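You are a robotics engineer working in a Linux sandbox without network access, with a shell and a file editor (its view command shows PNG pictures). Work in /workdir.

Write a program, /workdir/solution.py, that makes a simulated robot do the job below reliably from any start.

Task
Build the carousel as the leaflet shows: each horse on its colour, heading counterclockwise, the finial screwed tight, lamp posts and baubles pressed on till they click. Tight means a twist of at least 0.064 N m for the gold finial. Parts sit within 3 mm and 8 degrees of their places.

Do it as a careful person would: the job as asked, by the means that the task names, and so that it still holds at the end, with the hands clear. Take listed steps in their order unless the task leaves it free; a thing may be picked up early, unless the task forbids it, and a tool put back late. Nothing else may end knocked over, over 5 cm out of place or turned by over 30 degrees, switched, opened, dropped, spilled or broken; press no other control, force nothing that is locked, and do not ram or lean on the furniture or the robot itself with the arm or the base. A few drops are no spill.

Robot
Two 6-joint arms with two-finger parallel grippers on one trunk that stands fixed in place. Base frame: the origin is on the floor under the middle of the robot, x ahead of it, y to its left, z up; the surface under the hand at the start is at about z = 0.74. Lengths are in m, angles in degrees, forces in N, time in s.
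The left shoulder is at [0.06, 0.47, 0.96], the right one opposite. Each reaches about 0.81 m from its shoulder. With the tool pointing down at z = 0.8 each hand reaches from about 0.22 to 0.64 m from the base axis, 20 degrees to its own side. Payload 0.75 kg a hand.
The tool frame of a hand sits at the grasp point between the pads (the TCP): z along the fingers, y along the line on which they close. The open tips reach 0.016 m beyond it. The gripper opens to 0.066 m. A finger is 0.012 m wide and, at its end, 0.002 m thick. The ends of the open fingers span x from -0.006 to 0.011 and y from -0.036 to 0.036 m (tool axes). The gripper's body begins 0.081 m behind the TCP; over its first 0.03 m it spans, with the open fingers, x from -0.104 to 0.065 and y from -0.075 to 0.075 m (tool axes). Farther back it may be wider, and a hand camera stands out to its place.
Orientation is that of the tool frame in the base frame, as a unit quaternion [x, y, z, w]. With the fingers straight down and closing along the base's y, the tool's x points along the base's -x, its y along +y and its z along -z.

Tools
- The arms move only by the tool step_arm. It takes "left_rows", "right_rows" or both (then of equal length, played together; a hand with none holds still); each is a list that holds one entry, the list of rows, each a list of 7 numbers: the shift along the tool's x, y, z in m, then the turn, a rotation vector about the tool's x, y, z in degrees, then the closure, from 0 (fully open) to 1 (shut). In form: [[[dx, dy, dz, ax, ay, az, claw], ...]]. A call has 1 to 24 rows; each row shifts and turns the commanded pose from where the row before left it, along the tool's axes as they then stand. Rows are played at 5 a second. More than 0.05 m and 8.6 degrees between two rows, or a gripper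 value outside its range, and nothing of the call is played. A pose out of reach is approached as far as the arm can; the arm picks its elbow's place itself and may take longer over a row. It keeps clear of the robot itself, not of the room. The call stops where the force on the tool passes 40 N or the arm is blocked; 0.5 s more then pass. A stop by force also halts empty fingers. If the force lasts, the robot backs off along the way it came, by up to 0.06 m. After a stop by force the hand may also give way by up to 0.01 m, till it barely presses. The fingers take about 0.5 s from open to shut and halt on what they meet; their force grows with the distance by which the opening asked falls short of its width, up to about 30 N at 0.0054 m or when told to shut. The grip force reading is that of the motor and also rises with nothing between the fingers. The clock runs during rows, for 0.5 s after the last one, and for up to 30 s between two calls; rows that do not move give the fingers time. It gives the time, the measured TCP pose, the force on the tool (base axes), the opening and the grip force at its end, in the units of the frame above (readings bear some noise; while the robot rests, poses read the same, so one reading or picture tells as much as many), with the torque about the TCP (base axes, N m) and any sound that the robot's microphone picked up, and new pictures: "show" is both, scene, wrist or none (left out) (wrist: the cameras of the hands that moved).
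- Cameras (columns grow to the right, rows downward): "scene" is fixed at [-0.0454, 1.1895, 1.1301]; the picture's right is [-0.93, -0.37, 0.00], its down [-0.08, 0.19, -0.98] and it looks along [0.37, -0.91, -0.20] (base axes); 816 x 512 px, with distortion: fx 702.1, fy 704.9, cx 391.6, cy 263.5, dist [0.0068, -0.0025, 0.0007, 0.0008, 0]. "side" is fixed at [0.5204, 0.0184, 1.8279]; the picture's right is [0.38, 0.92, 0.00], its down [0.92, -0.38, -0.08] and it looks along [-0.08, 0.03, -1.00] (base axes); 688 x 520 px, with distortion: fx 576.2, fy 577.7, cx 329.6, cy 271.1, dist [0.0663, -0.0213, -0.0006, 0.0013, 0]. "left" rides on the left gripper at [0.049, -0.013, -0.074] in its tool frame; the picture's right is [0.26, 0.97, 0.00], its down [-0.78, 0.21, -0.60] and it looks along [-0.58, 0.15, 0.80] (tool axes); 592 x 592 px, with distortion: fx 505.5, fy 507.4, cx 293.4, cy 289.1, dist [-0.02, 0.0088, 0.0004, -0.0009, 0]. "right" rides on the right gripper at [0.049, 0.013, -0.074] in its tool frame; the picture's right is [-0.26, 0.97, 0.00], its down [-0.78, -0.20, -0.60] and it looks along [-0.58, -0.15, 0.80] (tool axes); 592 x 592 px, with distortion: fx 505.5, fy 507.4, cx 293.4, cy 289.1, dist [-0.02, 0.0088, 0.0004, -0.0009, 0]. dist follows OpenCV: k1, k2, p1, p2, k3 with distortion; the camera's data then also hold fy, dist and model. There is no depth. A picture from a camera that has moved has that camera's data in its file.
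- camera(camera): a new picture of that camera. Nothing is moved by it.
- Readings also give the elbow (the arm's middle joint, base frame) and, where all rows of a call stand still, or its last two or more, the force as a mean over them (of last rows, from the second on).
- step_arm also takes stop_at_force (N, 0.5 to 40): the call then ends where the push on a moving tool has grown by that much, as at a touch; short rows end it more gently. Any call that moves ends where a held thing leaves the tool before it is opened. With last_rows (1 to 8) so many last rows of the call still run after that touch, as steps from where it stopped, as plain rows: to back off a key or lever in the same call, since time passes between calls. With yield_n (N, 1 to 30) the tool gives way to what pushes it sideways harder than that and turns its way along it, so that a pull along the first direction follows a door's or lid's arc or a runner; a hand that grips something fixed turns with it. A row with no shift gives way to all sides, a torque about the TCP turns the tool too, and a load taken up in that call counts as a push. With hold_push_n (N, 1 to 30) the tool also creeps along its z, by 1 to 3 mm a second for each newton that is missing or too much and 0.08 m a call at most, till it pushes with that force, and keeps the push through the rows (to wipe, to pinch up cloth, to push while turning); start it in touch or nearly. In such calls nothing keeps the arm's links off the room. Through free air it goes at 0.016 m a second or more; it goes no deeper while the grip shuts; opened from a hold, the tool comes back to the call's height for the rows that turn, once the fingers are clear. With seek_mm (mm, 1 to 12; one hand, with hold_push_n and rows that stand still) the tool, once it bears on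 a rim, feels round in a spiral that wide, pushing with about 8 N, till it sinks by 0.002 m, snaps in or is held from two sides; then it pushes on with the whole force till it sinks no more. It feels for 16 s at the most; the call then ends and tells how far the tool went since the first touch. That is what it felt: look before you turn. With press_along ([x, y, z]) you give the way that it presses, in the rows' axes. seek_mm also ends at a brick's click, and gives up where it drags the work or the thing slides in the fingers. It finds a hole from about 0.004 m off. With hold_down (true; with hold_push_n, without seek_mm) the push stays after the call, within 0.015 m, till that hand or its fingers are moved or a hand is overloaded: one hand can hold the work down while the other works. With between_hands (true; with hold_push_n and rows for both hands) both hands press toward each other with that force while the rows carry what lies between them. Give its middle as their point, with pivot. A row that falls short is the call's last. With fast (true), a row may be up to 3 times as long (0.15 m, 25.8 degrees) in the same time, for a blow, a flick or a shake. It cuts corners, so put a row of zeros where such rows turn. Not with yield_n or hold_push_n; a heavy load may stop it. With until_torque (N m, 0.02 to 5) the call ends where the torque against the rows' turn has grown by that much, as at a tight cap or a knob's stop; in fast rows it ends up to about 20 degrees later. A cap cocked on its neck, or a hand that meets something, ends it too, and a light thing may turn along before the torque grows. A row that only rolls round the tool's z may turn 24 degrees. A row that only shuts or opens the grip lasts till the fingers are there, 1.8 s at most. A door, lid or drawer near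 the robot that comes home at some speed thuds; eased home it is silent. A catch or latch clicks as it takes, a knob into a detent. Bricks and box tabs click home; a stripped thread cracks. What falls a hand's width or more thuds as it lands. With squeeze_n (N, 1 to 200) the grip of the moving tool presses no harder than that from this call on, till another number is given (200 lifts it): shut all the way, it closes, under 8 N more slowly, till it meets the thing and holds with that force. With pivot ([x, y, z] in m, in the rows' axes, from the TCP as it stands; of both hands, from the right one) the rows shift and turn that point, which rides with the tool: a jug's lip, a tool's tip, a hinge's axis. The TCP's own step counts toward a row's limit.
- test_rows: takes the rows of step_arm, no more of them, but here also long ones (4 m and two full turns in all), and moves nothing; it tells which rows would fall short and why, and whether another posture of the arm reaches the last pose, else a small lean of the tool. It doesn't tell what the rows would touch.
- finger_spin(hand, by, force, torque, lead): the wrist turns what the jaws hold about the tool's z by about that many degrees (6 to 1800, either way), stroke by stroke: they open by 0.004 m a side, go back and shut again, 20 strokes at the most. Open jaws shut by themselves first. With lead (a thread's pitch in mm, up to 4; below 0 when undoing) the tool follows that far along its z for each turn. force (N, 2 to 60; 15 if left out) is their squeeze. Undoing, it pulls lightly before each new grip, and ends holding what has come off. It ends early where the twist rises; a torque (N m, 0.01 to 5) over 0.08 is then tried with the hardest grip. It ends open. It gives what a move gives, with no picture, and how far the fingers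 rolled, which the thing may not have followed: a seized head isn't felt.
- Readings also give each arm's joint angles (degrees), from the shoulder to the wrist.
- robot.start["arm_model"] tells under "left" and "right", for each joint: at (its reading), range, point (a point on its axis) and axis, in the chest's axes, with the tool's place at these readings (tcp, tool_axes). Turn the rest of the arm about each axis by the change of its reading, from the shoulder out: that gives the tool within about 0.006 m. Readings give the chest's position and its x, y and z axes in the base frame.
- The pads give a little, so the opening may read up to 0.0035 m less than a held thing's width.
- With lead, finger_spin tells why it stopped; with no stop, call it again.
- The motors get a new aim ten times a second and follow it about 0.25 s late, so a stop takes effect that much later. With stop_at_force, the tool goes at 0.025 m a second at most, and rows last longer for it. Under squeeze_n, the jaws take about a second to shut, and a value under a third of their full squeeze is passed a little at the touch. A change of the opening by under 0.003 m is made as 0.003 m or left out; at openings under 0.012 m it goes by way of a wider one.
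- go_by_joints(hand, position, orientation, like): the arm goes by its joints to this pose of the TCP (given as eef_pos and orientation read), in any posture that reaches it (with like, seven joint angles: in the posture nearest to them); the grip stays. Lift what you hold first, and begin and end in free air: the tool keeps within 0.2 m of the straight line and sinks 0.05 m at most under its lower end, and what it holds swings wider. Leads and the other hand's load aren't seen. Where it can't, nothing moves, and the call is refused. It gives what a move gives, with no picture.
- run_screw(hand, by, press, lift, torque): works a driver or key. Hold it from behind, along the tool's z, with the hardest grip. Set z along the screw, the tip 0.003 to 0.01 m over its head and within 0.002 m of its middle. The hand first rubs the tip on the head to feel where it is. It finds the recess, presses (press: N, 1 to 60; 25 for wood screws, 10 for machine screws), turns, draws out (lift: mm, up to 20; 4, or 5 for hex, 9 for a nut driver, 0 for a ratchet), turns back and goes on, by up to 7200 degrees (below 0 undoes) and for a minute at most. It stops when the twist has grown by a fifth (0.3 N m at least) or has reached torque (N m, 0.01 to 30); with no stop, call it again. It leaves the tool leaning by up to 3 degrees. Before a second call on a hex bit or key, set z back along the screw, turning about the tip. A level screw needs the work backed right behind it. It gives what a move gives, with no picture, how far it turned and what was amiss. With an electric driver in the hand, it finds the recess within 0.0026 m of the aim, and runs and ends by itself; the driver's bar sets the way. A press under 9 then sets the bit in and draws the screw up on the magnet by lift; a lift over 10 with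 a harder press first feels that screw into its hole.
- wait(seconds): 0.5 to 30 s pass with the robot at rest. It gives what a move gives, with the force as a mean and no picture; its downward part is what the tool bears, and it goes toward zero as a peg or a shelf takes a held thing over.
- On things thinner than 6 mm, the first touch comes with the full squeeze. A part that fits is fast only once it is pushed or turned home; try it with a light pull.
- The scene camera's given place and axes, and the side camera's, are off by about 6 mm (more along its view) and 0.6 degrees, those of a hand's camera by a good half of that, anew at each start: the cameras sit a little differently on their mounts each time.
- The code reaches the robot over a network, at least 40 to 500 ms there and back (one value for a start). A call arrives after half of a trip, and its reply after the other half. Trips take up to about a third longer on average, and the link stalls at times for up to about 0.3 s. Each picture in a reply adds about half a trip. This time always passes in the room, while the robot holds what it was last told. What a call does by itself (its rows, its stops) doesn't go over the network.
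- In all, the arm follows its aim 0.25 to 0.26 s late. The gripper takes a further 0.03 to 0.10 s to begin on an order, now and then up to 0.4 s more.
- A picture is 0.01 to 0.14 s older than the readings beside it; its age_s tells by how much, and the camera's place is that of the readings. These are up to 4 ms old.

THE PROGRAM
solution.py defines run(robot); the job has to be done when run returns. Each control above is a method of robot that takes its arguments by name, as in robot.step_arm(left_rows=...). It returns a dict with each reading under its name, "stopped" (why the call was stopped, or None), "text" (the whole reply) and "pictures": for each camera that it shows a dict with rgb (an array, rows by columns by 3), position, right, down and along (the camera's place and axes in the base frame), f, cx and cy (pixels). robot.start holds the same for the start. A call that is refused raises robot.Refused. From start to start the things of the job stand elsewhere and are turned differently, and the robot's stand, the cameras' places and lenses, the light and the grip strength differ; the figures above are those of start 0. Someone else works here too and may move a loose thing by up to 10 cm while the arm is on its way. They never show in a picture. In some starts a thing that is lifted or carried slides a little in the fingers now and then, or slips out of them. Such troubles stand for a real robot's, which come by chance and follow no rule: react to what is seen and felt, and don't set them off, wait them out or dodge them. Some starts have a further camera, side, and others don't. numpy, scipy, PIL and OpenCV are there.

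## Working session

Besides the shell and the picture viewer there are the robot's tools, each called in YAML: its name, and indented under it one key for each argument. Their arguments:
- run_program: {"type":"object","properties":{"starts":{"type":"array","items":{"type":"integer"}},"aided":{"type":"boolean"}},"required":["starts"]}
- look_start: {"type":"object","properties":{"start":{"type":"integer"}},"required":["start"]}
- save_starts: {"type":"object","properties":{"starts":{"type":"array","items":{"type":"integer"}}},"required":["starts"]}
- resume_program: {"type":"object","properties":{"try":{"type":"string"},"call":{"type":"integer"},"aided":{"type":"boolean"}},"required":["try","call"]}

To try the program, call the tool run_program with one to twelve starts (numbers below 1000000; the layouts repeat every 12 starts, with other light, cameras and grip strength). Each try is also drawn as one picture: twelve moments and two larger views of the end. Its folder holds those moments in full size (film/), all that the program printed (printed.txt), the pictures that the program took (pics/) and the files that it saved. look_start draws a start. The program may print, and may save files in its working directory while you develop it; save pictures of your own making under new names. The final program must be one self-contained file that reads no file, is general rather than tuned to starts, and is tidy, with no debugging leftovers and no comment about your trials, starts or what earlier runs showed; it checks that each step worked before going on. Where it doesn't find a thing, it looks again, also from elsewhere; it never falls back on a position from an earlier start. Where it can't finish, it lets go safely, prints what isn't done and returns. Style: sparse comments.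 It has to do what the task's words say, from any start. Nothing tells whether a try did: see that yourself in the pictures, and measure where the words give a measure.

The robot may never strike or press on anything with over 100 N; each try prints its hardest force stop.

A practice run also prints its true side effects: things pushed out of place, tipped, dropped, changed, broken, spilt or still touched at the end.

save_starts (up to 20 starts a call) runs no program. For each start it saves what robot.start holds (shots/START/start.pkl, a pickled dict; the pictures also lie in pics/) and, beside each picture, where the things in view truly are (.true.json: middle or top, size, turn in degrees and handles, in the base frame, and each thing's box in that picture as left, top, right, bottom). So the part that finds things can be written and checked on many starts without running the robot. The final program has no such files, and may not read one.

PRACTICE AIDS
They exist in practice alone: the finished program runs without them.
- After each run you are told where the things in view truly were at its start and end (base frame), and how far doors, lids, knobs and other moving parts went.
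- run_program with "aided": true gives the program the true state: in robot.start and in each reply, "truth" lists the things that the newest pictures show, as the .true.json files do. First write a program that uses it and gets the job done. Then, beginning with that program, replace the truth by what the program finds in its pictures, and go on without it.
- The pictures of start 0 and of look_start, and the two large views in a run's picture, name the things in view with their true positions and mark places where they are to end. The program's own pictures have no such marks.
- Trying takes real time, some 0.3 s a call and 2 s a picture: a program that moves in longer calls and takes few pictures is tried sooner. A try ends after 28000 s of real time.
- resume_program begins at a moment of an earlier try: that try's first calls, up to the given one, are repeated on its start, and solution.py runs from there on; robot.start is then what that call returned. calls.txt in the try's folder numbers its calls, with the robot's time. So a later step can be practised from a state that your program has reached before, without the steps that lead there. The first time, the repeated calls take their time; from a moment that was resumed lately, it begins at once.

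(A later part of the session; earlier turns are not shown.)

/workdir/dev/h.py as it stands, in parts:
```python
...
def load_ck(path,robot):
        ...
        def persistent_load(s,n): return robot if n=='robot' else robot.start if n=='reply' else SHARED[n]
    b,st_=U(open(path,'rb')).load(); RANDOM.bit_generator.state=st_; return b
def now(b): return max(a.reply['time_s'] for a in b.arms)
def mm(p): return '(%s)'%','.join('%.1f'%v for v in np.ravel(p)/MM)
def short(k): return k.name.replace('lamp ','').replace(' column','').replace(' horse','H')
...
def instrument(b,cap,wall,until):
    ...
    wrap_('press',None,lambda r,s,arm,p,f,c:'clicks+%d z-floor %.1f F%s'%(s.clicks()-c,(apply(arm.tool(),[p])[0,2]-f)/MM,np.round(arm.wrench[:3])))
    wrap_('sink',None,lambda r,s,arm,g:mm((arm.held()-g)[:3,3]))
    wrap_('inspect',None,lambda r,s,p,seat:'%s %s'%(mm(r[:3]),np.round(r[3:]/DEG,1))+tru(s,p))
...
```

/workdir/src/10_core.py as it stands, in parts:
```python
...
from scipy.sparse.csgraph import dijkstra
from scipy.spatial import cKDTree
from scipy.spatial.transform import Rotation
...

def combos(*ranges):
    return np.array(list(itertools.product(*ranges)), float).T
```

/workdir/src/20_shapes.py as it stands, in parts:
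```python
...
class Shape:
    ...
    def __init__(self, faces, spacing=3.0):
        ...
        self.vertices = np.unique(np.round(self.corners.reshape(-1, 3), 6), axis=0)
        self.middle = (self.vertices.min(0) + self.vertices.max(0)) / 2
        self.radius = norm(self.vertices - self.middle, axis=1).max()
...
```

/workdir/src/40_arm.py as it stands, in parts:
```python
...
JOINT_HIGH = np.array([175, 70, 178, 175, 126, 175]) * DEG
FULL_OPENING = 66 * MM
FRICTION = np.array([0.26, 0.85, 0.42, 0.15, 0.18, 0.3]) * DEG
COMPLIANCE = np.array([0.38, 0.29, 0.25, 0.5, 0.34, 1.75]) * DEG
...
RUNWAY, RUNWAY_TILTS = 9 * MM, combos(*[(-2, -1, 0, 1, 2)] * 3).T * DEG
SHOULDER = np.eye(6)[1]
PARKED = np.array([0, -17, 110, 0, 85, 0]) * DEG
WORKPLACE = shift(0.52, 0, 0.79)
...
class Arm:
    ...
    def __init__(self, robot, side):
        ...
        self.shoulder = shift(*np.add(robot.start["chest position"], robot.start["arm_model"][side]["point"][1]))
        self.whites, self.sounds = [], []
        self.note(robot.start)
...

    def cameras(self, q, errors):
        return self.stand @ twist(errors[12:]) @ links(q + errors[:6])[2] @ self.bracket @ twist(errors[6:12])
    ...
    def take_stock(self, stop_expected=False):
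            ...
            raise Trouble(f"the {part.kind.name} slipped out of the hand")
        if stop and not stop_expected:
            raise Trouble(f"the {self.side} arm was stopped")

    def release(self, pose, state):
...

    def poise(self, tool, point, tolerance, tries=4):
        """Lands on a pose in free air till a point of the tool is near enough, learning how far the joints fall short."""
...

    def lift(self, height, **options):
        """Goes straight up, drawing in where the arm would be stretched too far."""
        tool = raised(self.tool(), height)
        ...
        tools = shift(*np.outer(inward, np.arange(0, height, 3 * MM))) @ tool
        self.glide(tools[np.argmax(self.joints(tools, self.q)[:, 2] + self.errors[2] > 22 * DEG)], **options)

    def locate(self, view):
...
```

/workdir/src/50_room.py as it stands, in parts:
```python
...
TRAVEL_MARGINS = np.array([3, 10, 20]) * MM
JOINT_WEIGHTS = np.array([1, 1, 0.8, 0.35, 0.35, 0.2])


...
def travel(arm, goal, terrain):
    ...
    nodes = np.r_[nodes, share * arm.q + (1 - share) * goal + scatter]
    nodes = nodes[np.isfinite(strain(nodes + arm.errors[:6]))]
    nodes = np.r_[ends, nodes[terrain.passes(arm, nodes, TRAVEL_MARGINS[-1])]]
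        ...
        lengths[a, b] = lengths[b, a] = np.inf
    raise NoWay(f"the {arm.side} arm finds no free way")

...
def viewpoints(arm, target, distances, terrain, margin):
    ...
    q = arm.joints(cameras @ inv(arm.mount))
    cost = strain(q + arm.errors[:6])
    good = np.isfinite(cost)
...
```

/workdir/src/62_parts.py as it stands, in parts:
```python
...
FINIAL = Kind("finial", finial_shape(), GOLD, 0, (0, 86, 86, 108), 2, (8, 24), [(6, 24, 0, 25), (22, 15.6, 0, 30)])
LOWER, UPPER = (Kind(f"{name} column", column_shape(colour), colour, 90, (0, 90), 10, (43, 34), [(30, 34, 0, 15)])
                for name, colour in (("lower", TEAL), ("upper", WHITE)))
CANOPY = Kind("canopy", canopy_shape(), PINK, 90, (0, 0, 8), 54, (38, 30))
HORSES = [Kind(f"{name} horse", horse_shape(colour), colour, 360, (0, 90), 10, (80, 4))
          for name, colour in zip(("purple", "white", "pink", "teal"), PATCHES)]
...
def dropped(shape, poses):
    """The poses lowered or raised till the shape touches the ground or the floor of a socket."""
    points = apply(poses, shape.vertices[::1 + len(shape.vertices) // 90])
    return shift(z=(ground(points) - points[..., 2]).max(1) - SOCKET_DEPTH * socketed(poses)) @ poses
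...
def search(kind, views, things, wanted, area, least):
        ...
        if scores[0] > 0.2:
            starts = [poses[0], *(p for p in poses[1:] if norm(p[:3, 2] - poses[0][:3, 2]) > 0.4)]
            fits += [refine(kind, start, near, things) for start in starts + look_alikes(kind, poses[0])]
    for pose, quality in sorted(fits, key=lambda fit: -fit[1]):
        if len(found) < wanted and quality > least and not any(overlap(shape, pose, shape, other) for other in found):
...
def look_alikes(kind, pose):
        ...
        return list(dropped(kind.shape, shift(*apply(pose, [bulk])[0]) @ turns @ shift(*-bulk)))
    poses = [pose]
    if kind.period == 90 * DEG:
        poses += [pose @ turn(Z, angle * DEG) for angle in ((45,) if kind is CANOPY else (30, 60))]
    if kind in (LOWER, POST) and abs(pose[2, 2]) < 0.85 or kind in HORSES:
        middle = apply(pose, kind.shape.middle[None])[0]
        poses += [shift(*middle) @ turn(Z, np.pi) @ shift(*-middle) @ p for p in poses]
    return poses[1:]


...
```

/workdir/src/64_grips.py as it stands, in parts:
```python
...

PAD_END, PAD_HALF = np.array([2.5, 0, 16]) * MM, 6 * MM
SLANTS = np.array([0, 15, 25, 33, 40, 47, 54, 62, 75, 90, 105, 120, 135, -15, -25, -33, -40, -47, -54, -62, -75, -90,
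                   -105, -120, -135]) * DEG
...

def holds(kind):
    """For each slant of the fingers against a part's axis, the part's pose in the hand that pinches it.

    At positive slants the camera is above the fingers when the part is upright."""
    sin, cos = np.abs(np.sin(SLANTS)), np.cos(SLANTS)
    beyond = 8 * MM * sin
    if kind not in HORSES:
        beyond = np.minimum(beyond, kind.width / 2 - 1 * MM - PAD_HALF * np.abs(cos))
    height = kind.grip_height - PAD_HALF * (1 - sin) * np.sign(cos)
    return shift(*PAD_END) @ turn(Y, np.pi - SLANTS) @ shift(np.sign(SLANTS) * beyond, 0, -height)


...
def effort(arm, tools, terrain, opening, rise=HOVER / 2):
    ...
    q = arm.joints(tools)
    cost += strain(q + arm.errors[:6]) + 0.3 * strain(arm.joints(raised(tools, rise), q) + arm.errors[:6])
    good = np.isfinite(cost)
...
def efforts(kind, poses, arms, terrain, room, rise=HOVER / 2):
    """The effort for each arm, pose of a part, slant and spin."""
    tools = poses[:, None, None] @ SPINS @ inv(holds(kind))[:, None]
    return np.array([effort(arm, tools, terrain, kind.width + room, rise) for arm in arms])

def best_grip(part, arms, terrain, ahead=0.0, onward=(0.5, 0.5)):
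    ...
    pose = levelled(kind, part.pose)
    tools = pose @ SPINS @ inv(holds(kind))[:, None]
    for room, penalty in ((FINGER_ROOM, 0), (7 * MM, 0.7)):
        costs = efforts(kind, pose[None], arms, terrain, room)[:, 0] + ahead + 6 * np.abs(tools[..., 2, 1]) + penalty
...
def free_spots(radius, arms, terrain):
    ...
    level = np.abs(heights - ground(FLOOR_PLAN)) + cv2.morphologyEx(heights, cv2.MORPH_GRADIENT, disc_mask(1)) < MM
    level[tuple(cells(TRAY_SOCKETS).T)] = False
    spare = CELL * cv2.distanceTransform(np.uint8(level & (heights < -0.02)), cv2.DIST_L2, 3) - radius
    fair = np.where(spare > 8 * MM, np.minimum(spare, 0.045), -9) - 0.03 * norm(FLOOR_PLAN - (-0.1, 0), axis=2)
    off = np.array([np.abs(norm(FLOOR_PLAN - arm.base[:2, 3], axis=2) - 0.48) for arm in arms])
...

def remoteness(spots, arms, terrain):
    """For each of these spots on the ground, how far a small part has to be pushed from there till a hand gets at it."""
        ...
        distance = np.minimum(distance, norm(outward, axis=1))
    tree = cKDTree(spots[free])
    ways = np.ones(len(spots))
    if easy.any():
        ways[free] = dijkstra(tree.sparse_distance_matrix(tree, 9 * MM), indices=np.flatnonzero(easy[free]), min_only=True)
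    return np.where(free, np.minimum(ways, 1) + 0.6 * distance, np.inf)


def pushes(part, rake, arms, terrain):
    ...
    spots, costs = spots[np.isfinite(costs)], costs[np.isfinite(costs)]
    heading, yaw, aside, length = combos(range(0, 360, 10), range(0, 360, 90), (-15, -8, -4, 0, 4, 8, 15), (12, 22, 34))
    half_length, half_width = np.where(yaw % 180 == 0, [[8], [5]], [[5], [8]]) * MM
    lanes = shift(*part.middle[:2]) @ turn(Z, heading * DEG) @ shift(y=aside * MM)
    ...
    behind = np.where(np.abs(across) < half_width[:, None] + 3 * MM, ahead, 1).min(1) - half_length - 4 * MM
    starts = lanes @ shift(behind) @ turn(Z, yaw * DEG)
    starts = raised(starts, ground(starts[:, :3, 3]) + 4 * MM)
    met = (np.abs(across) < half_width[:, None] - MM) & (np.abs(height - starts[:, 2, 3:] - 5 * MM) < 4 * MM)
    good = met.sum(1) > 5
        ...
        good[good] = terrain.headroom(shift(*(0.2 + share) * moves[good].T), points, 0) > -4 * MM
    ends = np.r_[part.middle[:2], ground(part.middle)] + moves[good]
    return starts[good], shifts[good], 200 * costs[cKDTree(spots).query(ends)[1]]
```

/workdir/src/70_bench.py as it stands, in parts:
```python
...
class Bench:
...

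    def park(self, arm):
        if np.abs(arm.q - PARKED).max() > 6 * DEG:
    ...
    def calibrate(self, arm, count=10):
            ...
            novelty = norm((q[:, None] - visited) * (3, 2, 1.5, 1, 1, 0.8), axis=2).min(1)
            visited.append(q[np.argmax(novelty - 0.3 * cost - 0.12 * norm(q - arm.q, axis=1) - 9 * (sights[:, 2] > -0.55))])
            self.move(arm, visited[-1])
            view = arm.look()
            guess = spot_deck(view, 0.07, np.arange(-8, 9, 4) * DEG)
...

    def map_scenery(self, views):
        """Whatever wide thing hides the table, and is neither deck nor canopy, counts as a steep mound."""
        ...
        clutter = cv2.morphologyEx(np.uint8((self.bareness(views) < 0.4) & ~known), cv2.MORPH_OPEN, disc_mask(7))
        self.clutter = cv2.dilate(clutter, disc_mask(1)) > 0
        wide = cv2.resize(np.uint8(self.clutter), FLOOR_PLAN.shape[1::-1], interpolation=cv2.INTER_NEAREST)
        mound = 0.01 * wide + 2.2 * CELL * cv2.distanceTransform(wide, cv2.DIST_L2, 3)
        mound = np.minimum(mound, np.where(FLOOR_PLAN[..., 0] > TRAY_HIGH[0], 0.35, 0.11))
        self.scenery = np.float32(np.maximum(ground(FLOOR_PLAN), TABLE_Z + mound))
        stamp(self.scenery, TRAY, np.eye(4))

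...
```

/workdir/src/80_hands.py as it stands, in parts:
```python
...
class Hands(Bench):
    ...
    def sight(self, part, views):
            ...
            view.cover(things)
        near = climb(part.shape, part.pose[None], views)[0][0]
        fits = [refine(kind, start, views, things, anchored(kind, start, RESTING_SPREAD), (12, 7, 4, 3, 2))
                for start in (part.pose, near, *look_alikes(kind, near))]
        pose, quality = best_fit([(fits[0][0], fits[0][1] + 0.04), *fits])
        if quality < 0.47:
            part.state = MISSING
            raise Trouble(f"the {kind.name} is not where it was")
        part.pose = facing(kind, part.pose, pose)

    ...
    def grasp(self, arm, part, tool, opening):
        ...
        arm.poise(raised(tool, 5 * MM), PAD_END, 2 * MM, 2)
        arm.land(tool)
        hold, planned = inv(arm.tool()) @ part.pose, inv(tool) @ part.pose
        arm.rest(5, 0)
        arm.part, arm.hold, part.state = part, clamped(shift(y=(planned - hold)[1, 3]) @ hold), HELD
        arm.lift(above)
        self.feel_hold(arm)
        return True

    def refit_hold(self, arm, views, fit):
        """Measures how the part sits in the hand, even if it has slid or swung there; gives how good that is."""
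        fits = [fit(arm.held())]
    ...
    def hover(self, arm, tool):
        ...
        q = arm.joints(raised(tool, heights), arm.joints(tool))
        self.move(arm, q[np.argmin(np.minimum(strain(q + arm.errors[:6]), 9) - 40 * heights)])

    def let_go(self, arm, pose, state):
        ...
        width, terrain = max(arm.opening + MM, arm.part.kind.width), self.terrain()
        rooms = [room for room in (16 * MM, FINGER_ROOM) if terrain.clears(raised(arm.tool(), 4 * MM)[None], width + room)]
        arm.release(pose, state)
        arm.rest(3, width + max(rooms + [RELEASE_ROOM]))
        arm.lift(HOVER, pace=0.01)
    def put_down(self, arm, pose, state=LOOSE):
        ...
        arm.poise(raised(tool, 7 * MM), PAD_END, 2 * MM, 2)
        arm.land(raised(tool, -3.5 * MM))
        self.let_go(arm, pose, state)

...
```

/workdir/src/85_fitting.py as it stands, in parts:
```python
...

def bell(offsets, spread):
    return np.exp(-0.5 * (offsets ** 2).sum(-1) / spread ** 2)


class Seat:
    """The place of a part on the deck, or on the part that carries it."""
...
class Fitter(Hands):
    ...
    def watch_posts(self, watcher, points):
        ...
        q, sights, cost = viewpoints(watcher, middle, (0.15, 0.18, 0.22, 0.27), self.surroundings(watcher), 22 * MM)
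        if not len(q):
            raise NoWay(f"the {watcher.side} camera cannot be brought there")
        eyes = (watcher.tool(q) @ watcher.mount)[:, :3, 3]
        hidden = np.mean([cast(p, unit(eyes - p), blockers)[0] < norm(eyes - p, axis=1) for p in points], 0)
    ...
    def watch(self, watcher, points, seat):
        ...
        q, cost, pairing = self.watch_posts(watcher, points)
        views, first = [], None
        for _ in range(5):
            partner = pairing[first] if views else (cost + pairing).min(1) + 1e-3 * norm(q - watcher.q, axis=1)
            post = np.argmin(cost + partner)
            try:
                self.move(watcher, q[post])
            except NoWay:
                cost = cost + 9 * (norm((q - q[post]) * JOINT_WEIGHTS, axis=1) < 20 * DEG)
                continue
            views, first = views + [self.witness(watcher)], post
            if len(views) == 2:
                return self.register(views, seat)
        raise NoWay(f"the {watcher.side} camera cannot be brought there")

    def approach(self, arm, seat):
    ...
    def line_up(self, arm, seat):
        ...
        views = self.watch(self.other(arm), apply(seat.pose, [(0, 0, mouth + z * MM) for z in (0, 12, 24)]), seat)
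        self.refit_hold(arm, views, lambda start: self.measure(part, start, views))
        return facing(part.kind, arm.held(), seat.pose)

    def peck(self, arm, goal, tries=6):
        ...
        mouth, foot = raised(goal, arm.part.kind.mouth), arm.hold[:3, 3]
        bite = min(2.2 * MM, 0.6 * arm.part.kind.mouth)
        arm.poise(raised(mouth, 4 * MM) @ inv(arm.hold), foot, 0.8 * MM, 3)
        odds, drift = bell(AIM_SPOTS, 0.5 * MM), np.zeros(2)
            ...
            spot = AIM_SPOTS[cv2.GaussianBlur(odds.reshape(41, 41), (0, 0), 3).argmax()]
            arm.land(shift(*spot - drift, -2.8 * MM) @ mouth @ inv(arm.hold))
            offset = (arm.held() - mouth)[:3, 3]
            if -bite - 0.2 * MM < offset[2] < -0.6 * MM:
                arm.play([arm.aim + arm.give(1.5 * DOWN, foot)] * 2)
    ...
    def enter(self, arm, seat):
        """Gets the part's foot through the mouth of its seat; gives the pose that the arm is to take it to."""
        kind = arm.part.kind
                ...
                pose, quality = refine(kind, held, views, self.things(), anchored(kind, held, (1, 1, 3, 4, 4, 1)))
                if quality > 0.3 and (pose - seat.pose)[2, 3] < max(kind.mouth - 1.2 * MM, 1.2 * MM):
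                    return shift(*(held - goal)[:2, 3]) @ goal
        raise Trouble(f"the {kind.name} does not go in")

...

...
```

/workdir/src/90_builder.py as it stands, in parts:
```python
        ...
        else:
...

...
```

```bash
cd /workdir; cp -r src src_bak7; python3 - <<'E'
import re
def sub(f,a,b,n=1):
    p=f'/workdir/src/{f}'; s=open(p).read()
    assert s.count(a)>=1,(f,a)
    if n==1: assert s.count(a)==1,(f,a,s.count(a))
    open(p,'w').write(s.replace(a,b))
# core
sub('10_core.py','from scipy.spatial import cKDTree','from scipy.spatial import ConvexHull, cKDTree')
sub('10_core.py','''def combos(*ranges):''','''def bell(offsets, spread):
    return np.exp(-0.5 * (offsets ** 2).sum(-1) / spread ** 2)


def combos(*ranges):''')
sub('85_fitting.py','''def bell(offsets, spread):
    return np.exp(-0.5 * (offsets ** 2).sum(-1) / spread ** 2)


''','')
sub('20_shapes.py','''        self.middle = (self''','''        self.tips = self.vertices[ConvexHull(self.vertices).vertices]
        self.middle = (self''')
# arm
sub('40_arm.py','''SHOULDER = np.eye(6)[1]
''','''SHOULDER, JOINT_WEIGHTS = np.eye(6)[1], np.array([1, 1, 0.8, 0.35, 0.35, 0.2])
''')
sub('50_room.py','''JOINT_WEIGHTS = np.array([1, 1, 0.8, 0.35, 0.35, 0.2])
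''','')
sub('40_arm.py','''FULL_OPENING = 66 * MM
''','''FULL_OPENING, PAD_END, PAD_HALF = 66 * MM, np.array([2.5, 0, 16]) * MM, 6 * MM
''')
sub('64_grips.py','''PAD_END, PAD_HALF = np.array([2.5, 0, 16]) * MM, 6 * MM
''','')
sub('40_arm.py','self.whites, self.sounds = [], []','self.whites, self.sounds, self.mishaps = [], [], []')
sub('40_arm.py','''    def cameras(self, q, errors):''','''    def cost(self, q):
        """A cost for awkward postures and for those near one that has failed."""
        return strain(q + self.errors[:6]) + sum(3 * bell((q - bad) * JOINT_WEIGHTS, 8 * DEG) for bad in self.mishaps)

    def cameras(self, q, errors):''')
sub('40_arm.py','''        if stop and not stop_expected:
            raise''','''        if stop and not stop_expected:
            self.mishaps.append(self.q)
            raise''')
sub('40_arm.py','''    def poise(self, tool, point''','''    def confirm(self, tool, slack):
        """Raises Trouble unless the fingertips have got this near to a pose."""
        if norm(apply(self.tool() - tool, [PAD_END])) > slack:
            self.mishaps.append(self.joints(tool, self.q))
            raise Trouble(f"the {self.side} hand falls short")

    def poise(self, tool, point''')
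sub('40_arm.py','''    def lift(self, height, **options):
        """Goes straight up, drawing in where the arm would be stretched too far."""''','''    def lift(self, height, pace=0.02):
        """Goes straight up, drawing in where the arm would be stretched too far, or else by the shoulder alone."""''')
sub('40_arm.py','''        self.glide(tools[np.argmax(self.joints(tools, self.q)[:, 2] + self.errors[2] > 22 * DEG)], **options)
''','''        aims = self.course([tools[np.argmax(self.joints(tools, self.q)[:, 2] + self.errors[2] > 22 * DEG)]], pace)
        if np.abs(np.diff([self.aim, *aims], axis=0)).max() > 30 * DEG:
            aims = [self.aim - SHOULDER * (2 * height + 2 * FRICTION)]
        self.play(aims)
''')
# room
sub('50_room.py','nodes = nodes[np.isfinite(strain(nodes + arm.errors[:6]))]','nodes = nodes[arm.cost(nodes) < 6]')
sub('50_room.py','''    raise NoWay(f"the {arm.side} arm finds no free way")''','''    arm.mishaps.append(goal)
    raise NoWay(f"the {arm.side} arm finds no free way")''')
sub('50_room.py','cost = strain(q + arm.errors[:6])','cost = arm.cost(q)')
sub('64_grips.py','cost += strain(q + arm.errors[:6]) + 0.3 * strain(arm.joints(raised(tools, rise), q) + arm.errors[:6])','cost += arm.cost(q) + 0.3 * arm.cost(arm.joints(raised(tools, rise), q))')
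sub('80_hands.py','np.minimum(strain(q + arm.errors[:6]), 9)','np.minimum(arm.cost(q), 9)')
# parts
sub('62_parts.py','points = apply(poses, shape.vertices[::1 + len(shape.vertices) // 90])','points = apply(poses, shape.tips)')
sub('62_parts.py','''LOWER, UPPER = (Kind(f"{name} column", column_shape(colour), colour, 90, (0, 90), 10, (43, 34), [(30, 34, 0, 15)])
                for name, colour in (("lower", TEAL), ("upper", WHITE)))''','''LOWER = Kind("lower column", column_shape(TEAL), TEAL, 90, (0, 90), 10, (43, 34), [(30, 34, 0, 15), (17, 34, 0, 15)])
UPPER = Kind("upper column", column_shape(WHITE), WHITE, 90, (0, 90), 10, (43, 34), [(30, 34, 0, 15)])''')
sub('62_parts.py','(0, 90), 10, (80, 4))','(0, 90), 10, (81, 4))')
sub('62_parts.py','''    poses = [pose]
    if kind.period == 90 * DEG:
        poses += [pose @ turn(Z, angle * DEG) for angle in ((45,) if kind is CANOPY else (30, 60))]
    if kind in (LOWER, POST) and abs(pose[2, 2]) < 0.85 or kind in HORSES:
        middle = apply(pose, kind.shape.middle[None])[0]
        poses += [shift(*middle) @ turn(Z, np.pi) @ shift(*-middle) @ p for p in poses]
    return poses[1:]
''','''    if kind is POST and abs(pose[2, 2]) < 0.85 or kind in HORSES:
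        middle = apply(pose, kind.shape.middle[None])[0]
        return [shift(*middle) @ turn(Z, np.pi) @ shift(*-middle) @ pose]
    return [pose @ turn(Z, 45 * DEG)] if kind is CANOPY else []


def right_way_round(kind, pose, views):
    """A part's pose, end for end if it is the lower column and the views show its pale tenon at the other end."""
    def paleness(pose):
        points, total = apply(pose, np.c_[disc(4), [10] * 16] * MM), 0
        for view in views:
            pixels = view.project(points)
            weight = np.clip(unit(points - view.pose[:3, 3]) @ pose[:3, 2] - 0.15, 0, 0.5) * view.shows(pixels)
            total += weight @ (view.share(pixels, PALE) + view.share(pixels, WOOD) - 0.4)
        return total

    other = pose @ shift(z=60 * MM) @ turn(X, np.pi)
    return dropped(kind.shape, other[None])[0] if kind is LOWER and paleness(other) > paleness(pose) + 0.3 else pose
''')
sub('62_parts.py','''            starts = [poses[0], *(p for p in poses[1:] if norm(p[:3, 2] - poses[0][:3, 2]) > 0.4)]
            fits += [refine(kind, start, near, things) for start in starts + look_alikes(kind, poses[0])]''','''            starts = [poses[0], *(p for p in poses[1:] if norm(p[:3, 2] - poses[0][:3, 2]) > 0.4)]
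            fits += [refine(kind, right_way_round(kind, start, near), near, things)
                     for start in starts + look_alikes(kind, poses[0])]''')
sub('62_parts.py','TEAL, 90, (0, 90), 10','TEAL, 90, (0, 90, 90, 180), 10')
# grips
sub('64_grips.py','''def holds(kind):
    """For each slant of the fingers against a part's axis, the part's pose in the hand that pinches it.

    At positive slants the camera is above the fingers when the part is upright."""
    sin, cos = np.abs(np.sin(SLANTS)), np.cos(SLANTS)
    beyond = 8 * MM * sin
    if kind not in HORSES:
        beyond = np.minimum(beyond, kind.width / 2 - 1 * MM - PAD_HALF * np.abs(cos))
    height = kind.grip_height - PAD_HALF * (1 - sin) * np.sign(cos)
    return shift(*PAD_END) @ turn(Y, np.pi - SLANTS) @ shift(np.sign(SLANTS) * beyond, 0, -height)
''','''def holds(kind, lying=False):
    """For each slant of the fingers against a part's axis, the part's pose in the hand that pinches it.

    At positive slants the camera is above the fingers when the part is upright."""
    sin, cos = np.abs(np.sin(SLANTS)), np.cos(SLANTS)
    depth = kind.width / 2 if kind not in HORSES else 6 * MM if lying else 20 * MM
    beyond = np.minimum(8 * MM * sin, depth - MM - PAD_HALF * np.abs(cos))
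    height = kind.grip_height - PAD_HALF * (1 - sin) * np.sign(cos)
    return shift(*PAD_END) @ turn(Y, np.pi - SLANTS) @ shift(np.sign(SLANTS) * beyond, 0, -height)


def grips(kind, poses):
    """The hand's pose for each pose of a part, slant and spin."""
    return np.reshape([pose @ SPINS @ inv(holds(kind, pose[2, 2] < 0.8))[:, None] for pose in poses],
                      (-1, len(SLANTS), len(SPINS), 4, 4))
''')
sub('64_grips.py','''    tools = poses[:, None, None] @ SPINS @ inv(holds(kind))[:, None]
    return np.array([effort(arm, tools, terrain, kind.width + room, rise) for arm in arms])''','''    return np.array([effort(arm, grips(kind, poses), terrain, kind.width + room, rise) for arm in arms])''')
sub('64_grips.py','''    tools = pose @ SPINS @ inv(holds(kind))[:, None]
    for room''','''    tools = grips(kind, [pose])[0]
    for room''')
sub('64_grips.py','''    level[tuple(cells(TRAY_SOCKETS).T)] = False
''','''    level[tuple(cells(TRAY_SOCKETS).T)] = False
    level &= FLOOR_PLAN[..., 0] > -0.29
''')
# raking
sub('64_grips.py','''def remoteness(spots, arms, terrain):''','''def brink(points):
    """How near points on the tray are to rolling off its far edge, from 0 to 1 at the edge."""
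    return np.clip((points[..., 0] - TRAY_HIGH[0]) / (15 * MM) + 1, 0, 2) ** 2 * (points[..., 2] > TRAY_Z - MM)


def remoteness(spots, arms, terrain):''')
sub('64_grips.py','''    tree = cKDTree(spots[free])
    ways = np.ones(len(spots))
    if easy.any():
        ways[free] = dijkstra(tree.sparse_distance_matrix(tree, 9 * MM), indices=np.flatnonzero(easy[free]), min_only=True)
''','''    tree = cKDTree(spots[free])
    steps = tree.sparse_distance_matrix(tree, 9 * MM, output_type="coo_matrix")
    steps.data *= 1 + 12 * brink(tree.data[steps.row])
    ways = np.ones(len(spots))
    if easy.any():
        ways[free] = dijkstra(steps, indices=np.flatnonzero(easy[free]), min_only=True)
''')
sub('64_grips.py','''    heading, yaw, aside, length = combos(range(0, 360, 10), range(0, 360, 90), (-15, -8, -4, 0, 4, 8, 15), (12, 22, 34))
''','''    heading, yaw, aside, length, level = combos(range(0, 360, 10), range(0, 360, 90), (-15, -8, -4, 0, 4, 8, 15),
                                                (12, 22, 34), (TABLE_Z, TRAY_Z))
''')
sub('64_grips.py','''    starts = lanes @ shift(behind) @ turn(Z, yaw * DEG)
    starts = raised(starts, ground(starts[:, :3, 3]) + 4 * MM)
''','''    starts = lanes @ shift(behind, 0, level + 4 * MM) @ turn(Z, yaw * DEG)
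''')
sub('64_grips.py','''    ends = np.r_[part.middle[:2], ground(part.middle)] + moves[good]
    return starts[good], shifts[good], 200 * costs[cKDTree(spots).query(ends)[1]]''','''    here, tree = np.r_[part.middle[:2], ground(part.middle)], cKDTree(spots)
    strays = np.array([-1, 0, 1])[:, None] * (10 + np.abs(aside) + 8 * (half_width < 6 * MM)) * DEG
    ends = here + (turn(Z, strays)[:, good, :3, :3] @ moves[good, :, None])[..., 0] * [[[[0.9]]], [[[1.2]]]]
    gains = (costs[tree.query(ends)[1]] + 0.1 * brink(ends)).mean((0, 1)) - costs[tree.query(here)[1]] - 0.1 * brink(here)
    useful = gains <= max(gains.min(initial=0), -3 * MM)
    return starts[good][useful], shifts[good][useful], 200 * gains[useful]''')
# bench
sub('70_bench.py','''        self.park(self.other(arm))
        q, sights, cost = viewpoints(arm, target, distance * np.array([0.85, 1, 1.15]), self.terrain(), margin)
        if not len(q):
            raise Trouble(f"the {arm.side} camera cannot be brought there")
        self.move(arm, q[np.argmin(cost + 8 * norm(sights - sight, axis=1) ** 2 + 0.2 * norm(q - arm.q, axis=1))])
        return arm.look()
''','''        self.park(self.other(arm))
        q, sights, cost = viewpoints(arm, target, distance * np.array([0.85, 1, 1.15]), self.terrain(), margin)
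        self.move_to_best(arm, q, cost + 8 * norm(sights - sight, axis=1) ** 2 + 0.2 * norm(q - arm.q, axis=1))
        return arm.look()
''')
sub('70_bench.py','''    def park(self, arm):''','''    def move_to_best(self, arm, postures, costs):
        """Takes an arm to the cheapest of these postures that it can get to; gives its index."""
        for _ in range(min(len(postures), 4)):
            index = costs.argmin()
            try:
                self.move(arm, postures[index])
                return index
            except NoWay:
                costs = costs + 9 * bell((postures - postures[index]) * JOINT_WEIGHTS, 15 * DEG)
        raise NoWay(f"the {arm.side} camera cannot be brought there")

    def park(self, arm):''')
sub('70_bench.py','''            visited.append(q[np.argmax(novelty - 0.3 * cost - 0.12 * norm(q - arm.q, axis=1) - 9 * (sights[:, 2] > -0.55))])
            self.move(arm, visited[-1])
''','''            cost = 0.3 * cost + 0.12 * norm(q - arm.q, axis=1) + 9 * (sights[:, 2] > -0.55) - novelty
            visited.append(q[self.move_to_best(arm, q, cost)])
''')
sub('70_bench.py','''        self.clutter = cv2.dilate(clutter, disc_mask(1)) > 0
''','''        clutter |= np.maximum.accumulate(clutter * (SEARCH_AREA[..., 0] > TRAY_HIGH[0]))
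        self.clutter = cv2.dilate(clutter, disc_mask(1)) > 0
''')
sub('70_bench.py','''        self.scenery = np.float32(np.maximum(ground(FLOOR_PLAN), TABLE_Z + mound))
''','''        self.scenery = np.float32(np.max([ground(FLOOR_PLAN), TABLE_Z + mound, self.platform()], 0))
''')
sub('70_bench.py','''    def map_scenery(self, views):''','''    def platform(self):
        """A height map of what the arms stand on."""
        left, right = (arm.base[:3, 3] for arm in self.arms)
        ahead = (FLOOR_PLAN - left[:2]) @ unit(np.cross(left - right, -DOWN))[:2]
        beside = np.minimum(norm(FLOOR_PLAN - left[:2], axis=2), norm(FLOOR_PLAN - right[:2], axis=2))
        return np.select([beside < 0.125, ahead < 0.13], [left[2], left[2] - 0.11], TABLE_Z)

    def map_scenery(self, views):''')
# hands
sub('80_hands.py','''        near = climb(part.shape, part.pose[None], views)[0][0]
''','''        near = climb(part.shape, part.pose[None], views)[0][0]
''')
sub('80_hands.py','''        if quality < 0.47:
            part.state = MISSING
            raise Trouble(f"the {kind.name} is not where it was")
        part.pose = facing(kind, part.pose, pose)''','''        if quality < 0.4:
            part.state = MISSING
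            raise Trouble(f"the {kind.name} is not where it was")
        part.pose = right_way_round(kind, facing(kind, part.pose, pose), views)''')
sub('80_hands.py','''        arm.land(tool)
        hold, planned''','''        arm.land(tool)
        arm.confirm(tool, 3 * MM)
        hold, planned''')
sub('80_hands.py','''        arm.lift(above)
        self.feel_hold(arm)
        return True''','''        arm.lift(above)
        if part.kind not in HORSES:
            self.feel_hold(arm)
        elif arm.opening > 5 * MM:
            raise Trouble("the fingers have missed the horse's pole")
        return True''')
sub('80_hands.py','''even if it has slid or swung there; gives how good that is."""''','''even if it has slid or swung there; False if it is not made out."""''')
sub('80_hands.py','''        if quality < 0.35:
            raise Trouble(f"the {arm.part.kind.name} does not sit well in the hand")
        arm.hold = inv(arm.tool()) @ pose
''','''        if quality > 0.35:
            arm.hold = inv(arm.tool()) @ pose
        return quality > 0.35
''')
sub('80_hands.py','''        rooms = [room for room in (16 * MM, FINGER_ROOM) if terrain.clears(raised(arm.tool(), 4 * MM)[None], width + room)]
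        arm.release(pose, state)
        arm.rest(3, width + max(rooms + [RELEASE_ROOM]))''','''        roomy = terrain.clears(raised(arm.tool(), 4 * MM)[None], width + FINGER_ROOM)[0]
        arm.release(pose, state)
        arm.rest(3, width + (FINGER_ROOM if roomy else RELEASE_ROOM))''')
sub('80_hands.py','''        arm.land(raised(tool, -3.5 * MM))
''','''        arm.land(raised(tool, -3 * MM))
        arm.confirm(raised(tool, -MM), 6 * MM)
''')
# fitting
sub('85_fitting.py','''        if not len(q):
            raise NoWay(f"the {watcher.side} camera cannot be brought there")
        eyes''','''        eyes''')
sub('85_fitting.py','''        views, first = [], None
        for _ in range(5):
            partner = pairing[first] if views else (cost + pairing).min(1) + 1e-3 * norm(q - watcher.q, axis=1)
            post = np.argmin(cost + partner)
            try:
                self.move(watcher, q[post])
            except NoWay:
                cost = cost + 9 * (norm((q - q[post]) * JOINT_WEIGHTS, axis=1) < 20 * DEG)
                continue
            views, first = views + [self.witness(watcher)], post
            if len(views) == 2:
                return self.register(views, seat)
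        raise NoWay(f"the {watcher.side} camera cannot be brought there")
''','''        partners = (cost + pairing).min(1, initial=np.inf)
        first = self.move_to_best(watcher, q, cost + partners + 1e-3 * norm(q - watcher.q, axis=1))
        view = self.witness(watcher)
        self.move_to_best(watcher, q, cost + pairing[first])
        return self.register([view, self.witness(watcher)], seat)
''')
sub('85_fitting.py','''        self.refit_hold(arm, views, lambda start: self.measure(part, start, views))
''','''        if not self.refit_hold(arm, views, lambda start: self.measure(part, start, views)):
            raise Trouble(f"the {part.kind.name} does not sit well in the hand")
''')
sub('85_fitting.py','''        bite = min(2.2 * MM, 0.6 * arm.part.kind.mouth)
''','''        depth = np.clip(0.45 * arm.part.kind.mouth, 2.8 * MM, 4.5 * MM)
        bite = min(0.76 * depth, 0.6 * arm.part.kind.mouth)
''')
sub('85_fitting.py','shift(*spot - drift, -2.8 * MM)','shift(*spot - drift, -depth)')
sub('85_fitting.py','''            if -bite - 0.2 * MM < offset[2] < -0.6 * MM:''','''            if -bite - 0.2 * MM < offset[2] < 2.2 * MM - depth:''')
sub('85_fitting.py','''        """Gets the part's foot through the mouth of its seat; gives the pose that the arm is to take it to."""''','''        """Gets the part into its seat, as far as it goes without force; gives the pose that it has when home."""''')
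sub('85_fitting.py','''                if quality > 0.3 and (pose - seat.pose)[2, 3] < max(kind.mouth - 1.2 * MM, 1.2 * MM):
                    return shift(*(held - goal)[:2, 3]) @ goal
''','''                goal = shift(*(held - goal)[:2, 3]) @ goal
                entered = quality > 0.3 and (pose - seat.pose)[2, 3] < max(kind.mouth - 1.2 * MM, 1.2 * MM)
                if entered and self.sink(arm, goal):
                    return goal
''')
sub('85_fitting.py','''        """Slides a part down into its seat."""''','''        """Slides a part down into its seat; False if it sticks."""''')
sub('85_fitting.py','''        if (arm.held() - goal)[2, 3] > 6 * MM:
            raise Trouble(f"the {arm.part.kind.name} sticks")
''','''        return (arm.held() - goal)[2, 3] < 5 * MM
''')
sub('85_fitting.py','''                arm.land(start)
''','''                arm.land(start)
                arm.confirm(start, 3 * MM)
''')
sub('90_builder.py','''            arm.glide(goal @ inv(arm.hold), pace=4 * MM)
            self.press(arm, arm.hold[:3, 3], goal[2, 3] - 5 * MM, self.clicks_before)
        else:
            self.sink(arm, goal)
''','''            self.press(arm, arm.hold[:3, 3], goal[2, 3] - 5 * MM, self.clicks_before)
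''')
sub('90_builder.py','''            arm.land(start @ inv(arm.hold))
''','''            arm.land(start @ inv(arm.hold))
            arm.confirm(start @ inv(arm.hold), 4 * MM)
''')
sub('90_builder.py','''    def persist(self, job, *arguments, tries=6):
''','''    def persist(self, job, *arguments, tries=6):
        for arm in self.arms:
            arm.mishaps = []
''')
E
cat dev/known.py dev/x.py dev/lib.py | head -150; python3 -c "
import scipy; print(scipy.__version__)"
```

```text
from gt import *
def prep(s):
    b=bench(f'010_start{s}'); G=pickle.load(open(f'/workdir/dev/gt{s}.pkl','rb'))
    for v in b.views: v.cover([(DECK,np.eye(4))])
    b.map_scenery(poll(SEARCH_AREA,b.views,[WOOD,GREY]),[p for t,p in G if 'canopy' in t['name']][0])
    pickle.dump(dict(scenery=b.scenery,clutter=b.clutter,cal=[(a.stand,a.bracket,a.errors,a.sightings,a.whites) for a in b.arms],parts=[(t['name'],p) for t,p in G],key=b.robot.start['left_eef_pos'],start=b.robot.start),open(f'/workdir/dev/known{s}.pkl','wb'))
def fill(b,s):
    K=pickle.load(open(f'/workdir/dev/known{s}.pkl','rb')); b.scenery,b.clutter=K['scenery'],K['clutter']
    for a,c in zip(b.arms,K['cal']): a.stand,a.bracket,a.errors,a.sightings,a.whites=c
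    b.parts=[Part(KINDS[n]) for n,p in K['parts']]; b.layout=s
    for part,(n,p) in zip(b.parts,K['parts']): part.pose,part.state=levelled(part.kind,p),LOOSE
    return b
def offline(s,cls):
    class R: start=pickle.load(open(f'/workdir/dev/known{s}.pkl','rb'))['start']
    return fill(cls(R),s)
if __name__=='__main__':
    keys={}
    for s in range(12): prep(s); keys[s]=pickle.load(open(f'known{s}.pkl','rb'))['key']
    json.dump({k:list(map(float,v)) for k,v in keys.items()},open('keys.json','w')); print(keys)
from known import *
from logr import Log
Y0={0:.1,2:.1,7:.1,1:-.1,3:-.1,10:-.1,11:-.1}
def which(robot):
    keys=json.load(open('/workdir/dev/keys.json'))
    return int(min(keys,key=lambda k:norm(np.array(keys[k])-robot.start['left_eef_pos'])))
def setup(robot,cls):
    sys.stdout=open('out.txt','w',buffering=1)
    s=which(robot); b=fill(cls(Log(robot)),s); b.O=np.array([.525,Y0.get(s,0),.79]); hook(b); return b
def callers(skip=('play','rest','glide','swing','swing_far','travel','move','<lambda>','<genexpr>','<listcomp>','note','n2','r2')):
    f=sys._getframe(1); out=[]
    while f and len(out)<2:
        if f.f_code.co_name not in skip: out.append(f.f_code.co_name)
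        f=f.f_back
    return '/'.join(out[::-1])
def hook(b):
    import lib
    note,ref=Arm.note,lib.refine
    def n2(arm,reply):
        note(arm,reply); st(b,arm,callers())
    Arm.note=n2
    def r2(kind,start,views,things,*a,**k):
        pose,q=ref(kind,start,views,things,*a,**k); who=callers()
        if 'search' not in who:
            g=gap(start,pose); print('    refine',who,kind.name,'q%.2f'%q,np.round(pose[:3,3]/MM,1),'tilt',np.round(pose[:2,2]/DEG,1),'change',np.round(g[:3]/MM,1),np.round(g[3:]/DEG,1),[round(getattr(v,'met',0),2) for v in views])
            cv2.imwrite('o%04d.jpg'%b.robot.n,np.hstack([overlay(v,[(kind.shape,pose)],size=360,pad=30) for v in views[:3]]))
        return pose,q
    lib.refine=r2
def truth(b,arm,name,near):
    T=[t for t in arm.reply.get('truth') or [] if t['name']==name]
    if not T: return None
    t=min(T,key=lambda t:norm(np.array(t['centre'])-b.O-near)); return (np.array(t['centre'])-b.O)/MM,t['tilt'],t['yaw']
def st(b,arm,tag):
    r=arm.reply; s='%3d t%.0f %s %s op%.1f g%.0f F%s'%(b.robot.n,r['time_s'],tag,arm.side[0],arm.opening/MM,r[arm.side+'_grip_force'],np.round(arm.wrench[:3],0))
    if arm.part:
        p=arm.tool()@arm.hold; s+=' part %s tilt %s'%(np.round(p[:3,3]/MM,1),np.round(p[:2,2]/DEG,1))
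    else: s+=' tool %s'%np.round(arm.tool()[:3,3]/MM,1)
    if r['stopped']: s+=' STOP '+str(r['stopped'])
    extra=[k for k in r if r[k] is not None and not k.startswith(('left','right','chest')) and k not in('time_s','stopped','text','pictures','truth')]
    if extra: s+=' '+str({k:r[k] for k in extra})
    print(s)
def desc(tool): 
    z=tool[:3,2]; return 'az %d lean %d roll %d cam%s'%(np.arctan2(z[1],z[0])/DEG,np.arccos(-z[2])/DEG,np.arcsin(tool[2,1])/DEG,'over' if tool[2,0]>0 else 'under')
def checkpoint(b,tag):
    S=dict(layout=b.layout,O=b.O,parts=[(p.pose,p.fitted) for p in b.parts],arms=[(a.aim,a.bias,a.claw,a.hold,a.part and b.parts.index(a.part),a.run) for a in b.arms],n=b.robot.n)
    pickle.dump(S,open(f'/workdir/dev/ck_{b.layout}_{tag}.pkl','wb')); print('CHECKPOINT',tag,b.robot.n)
def restore(robot,cls,s,tag):
    sys.stdout=open('out.txt','w',buffering=1)
    S=pickle.load(open(f'/workdir/dev/ck_{s}_{tag}.pkl','rb')); b=offline(s,cls); b.robot=Log(robot); b.O=S['O']; b.robot.n=S['n']
    for p,c in zip(b.parts,S['parts']): p.pose,p.fitted=c
    for a,c in zip(b.arms,S['arms']):
        a.robot=b.robot; a.note(robot.start); a.aim,a.bias,a.claw,a.hold,i,a.run=c; a.command=links(a.aim)[2]; a.part=None if i is None else b.parts[i]
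    hook(b); return b
import glob,sys,pickle,json,time
sys.path.insert(0,'/workdir'); sys.path.insert(0,'/workdir/dev')
from mont import mont
from logr import load
for _f in sorted(glob.glob('/workdir/src/[0-9]*.py')): exec(compile(open(_f).read(),_f,'exec'))
np.set_printoptions(suppress=True,linewidth=200,precision=2)
COLS=[(200,160,100),(120,120,120),(255,200,0),(255,255,255),(150,0,255),(0,200,160),(255,90,150),(0,0,0),(200,200,200),(0,0,255),(60,30,0)]
def labelimg(v): return np.uint8(COLS)[ODDS[:PALE].argmax(0)[v.shades]]
def overlay(v,items,others=(),size=400,crop=True,reach=3,rot=True,pad=12):
    P=[]
    for sh,po in items:
        p,n,c=v.outline(sh,po,others,3)
        if len(p): f,w=v.match(p,n,c,reach); P.append((v.project(p),f,w))
    if not P: return np.zeros((size,size,3),np.uint8)
    uv,f,w=(np.concatenate(a) for a in zip(*P))
    if crop: c=(uv.min(0)+uv.max(0))/2; r=(uv.max(0)-uv.min(0)).max()/2+pad
    else: c=(v.size-1)/2; r=v.size.max()/2
    s=size/2/r*(-1 if rot else 1); A=np.array([[s,0,size/2-s*c[0]],[0,s,size/2-s*c[1]]])
    im=cv2.warpAffine(v.rgb,A,(size,size),flags=cv2.INTER_CUBIC)[...,::-1].copy()
    for a,b,ww in zip(uv,f,w):
        good=ww>.3 and norm(a-b)<1.2
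        cv2.circle(im,tuple(np.round((A@[*a,1])*16).astype(int)),16,(0,255,0) if good else (0,0,255),-1,cv2.LINE_AA,4)
    return im
1.16.1
```

```bash
cd /workdir/dev; python3 - <<'E'
s=open('known.py').read()
s=s.replace("    b.parts=[Part(KINDS[n])","    b.scenery=np.float32(np.maximum(b.scenery,b.platform()))\n    b.parts=[Part(KINDS[n])")
open('known.py','w').write(s)
s=open('h.py').read()
s=s.replace("RANDOM.bit_generator.state=st_; return b","RANDOM.bit_generator.state=st_\n    for a in b.arms: a.__dict__.setdefault('mishaps',[])\n    b.scenery=np.float32(np.maximum(b.scenery,b.platform())); return b")
s=s.replace("lambda r,s,arm,g:mm((arm.held()-g)[:3,3]))","lambda r,s,arm,g:'%s %s'%(r,mm((arm.held()-g)[:3,3])))")
open('h.py','w').write(s)
E
(python3 dry.py 0 1 2 3 4 5 > d1.txt 2>&1 &) ; python3 dry.py 6 7 8 9 10 11 > d2.txt 2>&1; sleep 20; cat d1.txt d2.txt | cut -c1-600
```

```text
   at make_way open_up rake rake
Trouble: the bauble cannot be pushed with this grip.
   at step set_in enter
Trouble: the lamp post does not go in.
   at step set_in enter
Trouble: the lamp post does not go in.
   at step set_in enter
Trouble: the lamp post does not go in.
FAIL the lamp post does not go in
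0 done 0 cpu 85 sim 795 calls 455 lapo:r15 _ RAKE(128,-168) whho:r46 ->(128,-206) v RAKE(104,-26) teho:l40 ->(112,-12) RECOVER v RAKE(112,-12) teho:l53 ->(109,3) ->(109,41) v ba:l45 _ RAKE(140,13) teho:l40 ->(140,51) v ba:l29 _ lapo:l14 _ lapo:l49 =39 =39 =39 =39 =39 =39 RECOVER v lapo:l15 =14 =14 =14 =14 =14 =14 RECOVER v lapo:l15 =14 =14 =14 =14 =14 =14 
   at step set_in enter
Trouble: the lamp post does not go in.
   at step set_in enter
Trouble: the lamp post does not go in.
   at step set_in enter
Trouble: the lamp post does not go in.
FAIL the lamp post does not go in
1 done 0 cpu 36 sim 574 calls 334 RAKE(113,19) teho:r40 ->(83,43) ->(64,76) ->(32,95) v lapo:r29 _ lapo:l27 =62 =62 =62 =61 =62 =61 RECOVER ? ->(-226,146) lapo:r0 _ lapo:r36 =53 =53 =54 =53 =53 =53 RECOVER v lapo:r33 =33 =33 =33 =33 =33 =32 
   at step set_in enter
Trouble: the lamp post does not go in.
   at step set_in enter
Trouble: the lamp post does not go in.
   at step set_in enter
Trouble: the lamp post does not go in.
FAIL the lamp post does not go in
2 done 0 cpu 19 sim 444 calls 266 lapo:r42 _ lapo:l42 =47 =47 =47 =47 =47 =47 RECOVER v lapo:l15 =14 =14 =15 =14 =14 =14 RECOVER v lapo:l15 =15 =14 =15 =15 =15 =15 
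   at step set_in enter
Trouble: the lamp post does not go in.
   at step set_in enter
Trouble: the lamp post does not go in.
   at step set_in enter
Trouble: the lamp post does not go in.
FAIL the lamp post does not go in
3 done 0 cpu 30 sim 509 calls 301 lapo:r25 _ RAKE(110,-7) puho:r40 ->(110,-45) v lapo:r18 =46 =47 =46 =47 =47 =47 RECOVER ? ->(-64,-548) lapo:r49 =39 =40 =40 =40 =40 =40 RECOVER v lapo:r24 =25 =24 =24 =24 =25 =25 
   at step set_in enter
Trouble: the lamp post does not go in.
   at step set_in enter
Trouble: the lamp post does not go in.
   at step set_in enter
Trouble: the lamp post does not go in.
FAIL the lamp post does not go in
4 done 0 cpu 17 sim 442 calls 265 lapo:r0 _ lapo:l49 =39 =39 =39 =39 =40 =40 RECOVER v lapo:l33 =32 =32 =32 =33 =32 =32 RECOVER v lapo:l33 =32 =32 =32 =32 =32 =32 
   at step set_in enter
Trouble: the lamp post does not go in.
   at step set_in enter
Trouble: the lamp post does not go in.
   at step set_in enter
Trouble: the lamp post does not go in.
FAIL the lamp post does not go in
6 done 0 cpu 38 sim 507 calls 302 lapo:l45 _ RAKE(136,105) teho:l46 ->(136,143) v lapo:r0 _ lapo:l42 =47 =46 =46 =47 =47 =47 RECOVER v lapo:l33 =32 =33 =33 =33 =32 =33 RECOVER v lapo:l33 =32 =33 =33 =33 =33 =32 
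   at step set_in enter
Trouble: the lamp post does not go in.
   at step set_in enter
Trouble: the lamp post does not go in.
   at step set_in enter
Trouble: the lamp post does not go in.
FAIL the lamp post does not go in
7 done 0 cpu 19 sim 433 calls 261 lapo:r14 _ lapo:l42 =47 =46 =47 =47 =47 =47 RECOVER v lapo:l15 =15 =15 =15 =15 =15 =15 RECOVER v lapo:l15 =14 =14 =14 =14 =14 =14 
   at step set_in enter
Trouble: the lamp post does not go in.
   at step set_in enter
Trouble: the lamp post does not go in.
   at step set_in enter
Trouble: the lamp post does not go in.
FAIL the lamp post does not go in
8 done 0 cpu 23 sim 529 calls 311 RAKE(136,75) teho:l74 ->(136,113) ->(136,151) ->(136,189) v lapo:r0 _ lapo:l27 =62 =61 =61 =62 =62 =61 RECOVER ? ->(-16,403) lapo:l49 =39 =40 =40 =40 =39 =39 RECOVER v lapo:l33 =32 =33 =33 =32 =33 =32 
   at step set_in enter
Trouble: the lamp post does not go in.
   at step set_in enter
Trouble: the lamp post does not go in.
   at step set_in enter
Trouble: the lamp post does not go in.
FAIL the lamp post does not go in
9 done 0 cpu 23 sim 510 calls 303 RAKE(116,27) piho:l54 ->(103,63) v ba:l42 _ lapo:l30 _ lapo:l36 =53 =53 =53 =54 =54 =53 RECOVER v lapo:l33 =33 =33 =33 =32 =33 =32 RECOVER v lapo:l33 =33 =33 =32 =32 =33 =32 
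   at make_way open_up rake rake
Trouble: the lamp post cannot be pushed with this grip.
   at make_way open_up rake rake
Trouble: the lamp post cannot be pushed with this grip.
   at step set_in enter
Trouble: the lamp post does not go in.
   at step set_in enter
Trouble: the lamp post does not go in.
   at step set_in enter
Trouble: the lamp post does not go in.
FAIL the lamp post does not go in
10 done 0 cpu 38 sim 634 calls 370 lapo:r35 _ RAKE(109,49) piho:r46 ->(102,11) RECOVER v RAKE(102,11) whho:r40 ->(115,1) RECOVER v lapo:r35 _ lapo:r0 _ lapo:l14 =75 =75 =75 =75 =75 =74 RECOVER ? ->(-18,401) lapo:l14 =75 =74 =74 =74 =75 =74 RECOVER ? ->(-18,401) lapo:l14 =75 =74 =74 =74 =75 =74 
   at step set_in enter
Trouble: the lamp post does not go in.
   at step set_in enter
Trouble: the lamp post does not go in.
   at step set_in enter
Trouble: the lamp post does not go in.
FAIL the lamp post does not go in
11 done 0 cpu 53 sim 595 calls 345 ba:r35 v RAKE(113,37) piho:r46 ->(113,0) v ba:r29 _ lapo:r15 _ lapo:r49 =40 =40 =40 =40 =40 =40 RECOVER v lapo:r24 =24 =25 =24 =25 =24 =24 RECOVER v lapo:r24 =24 =25 =24 =25 =24 =24 
```

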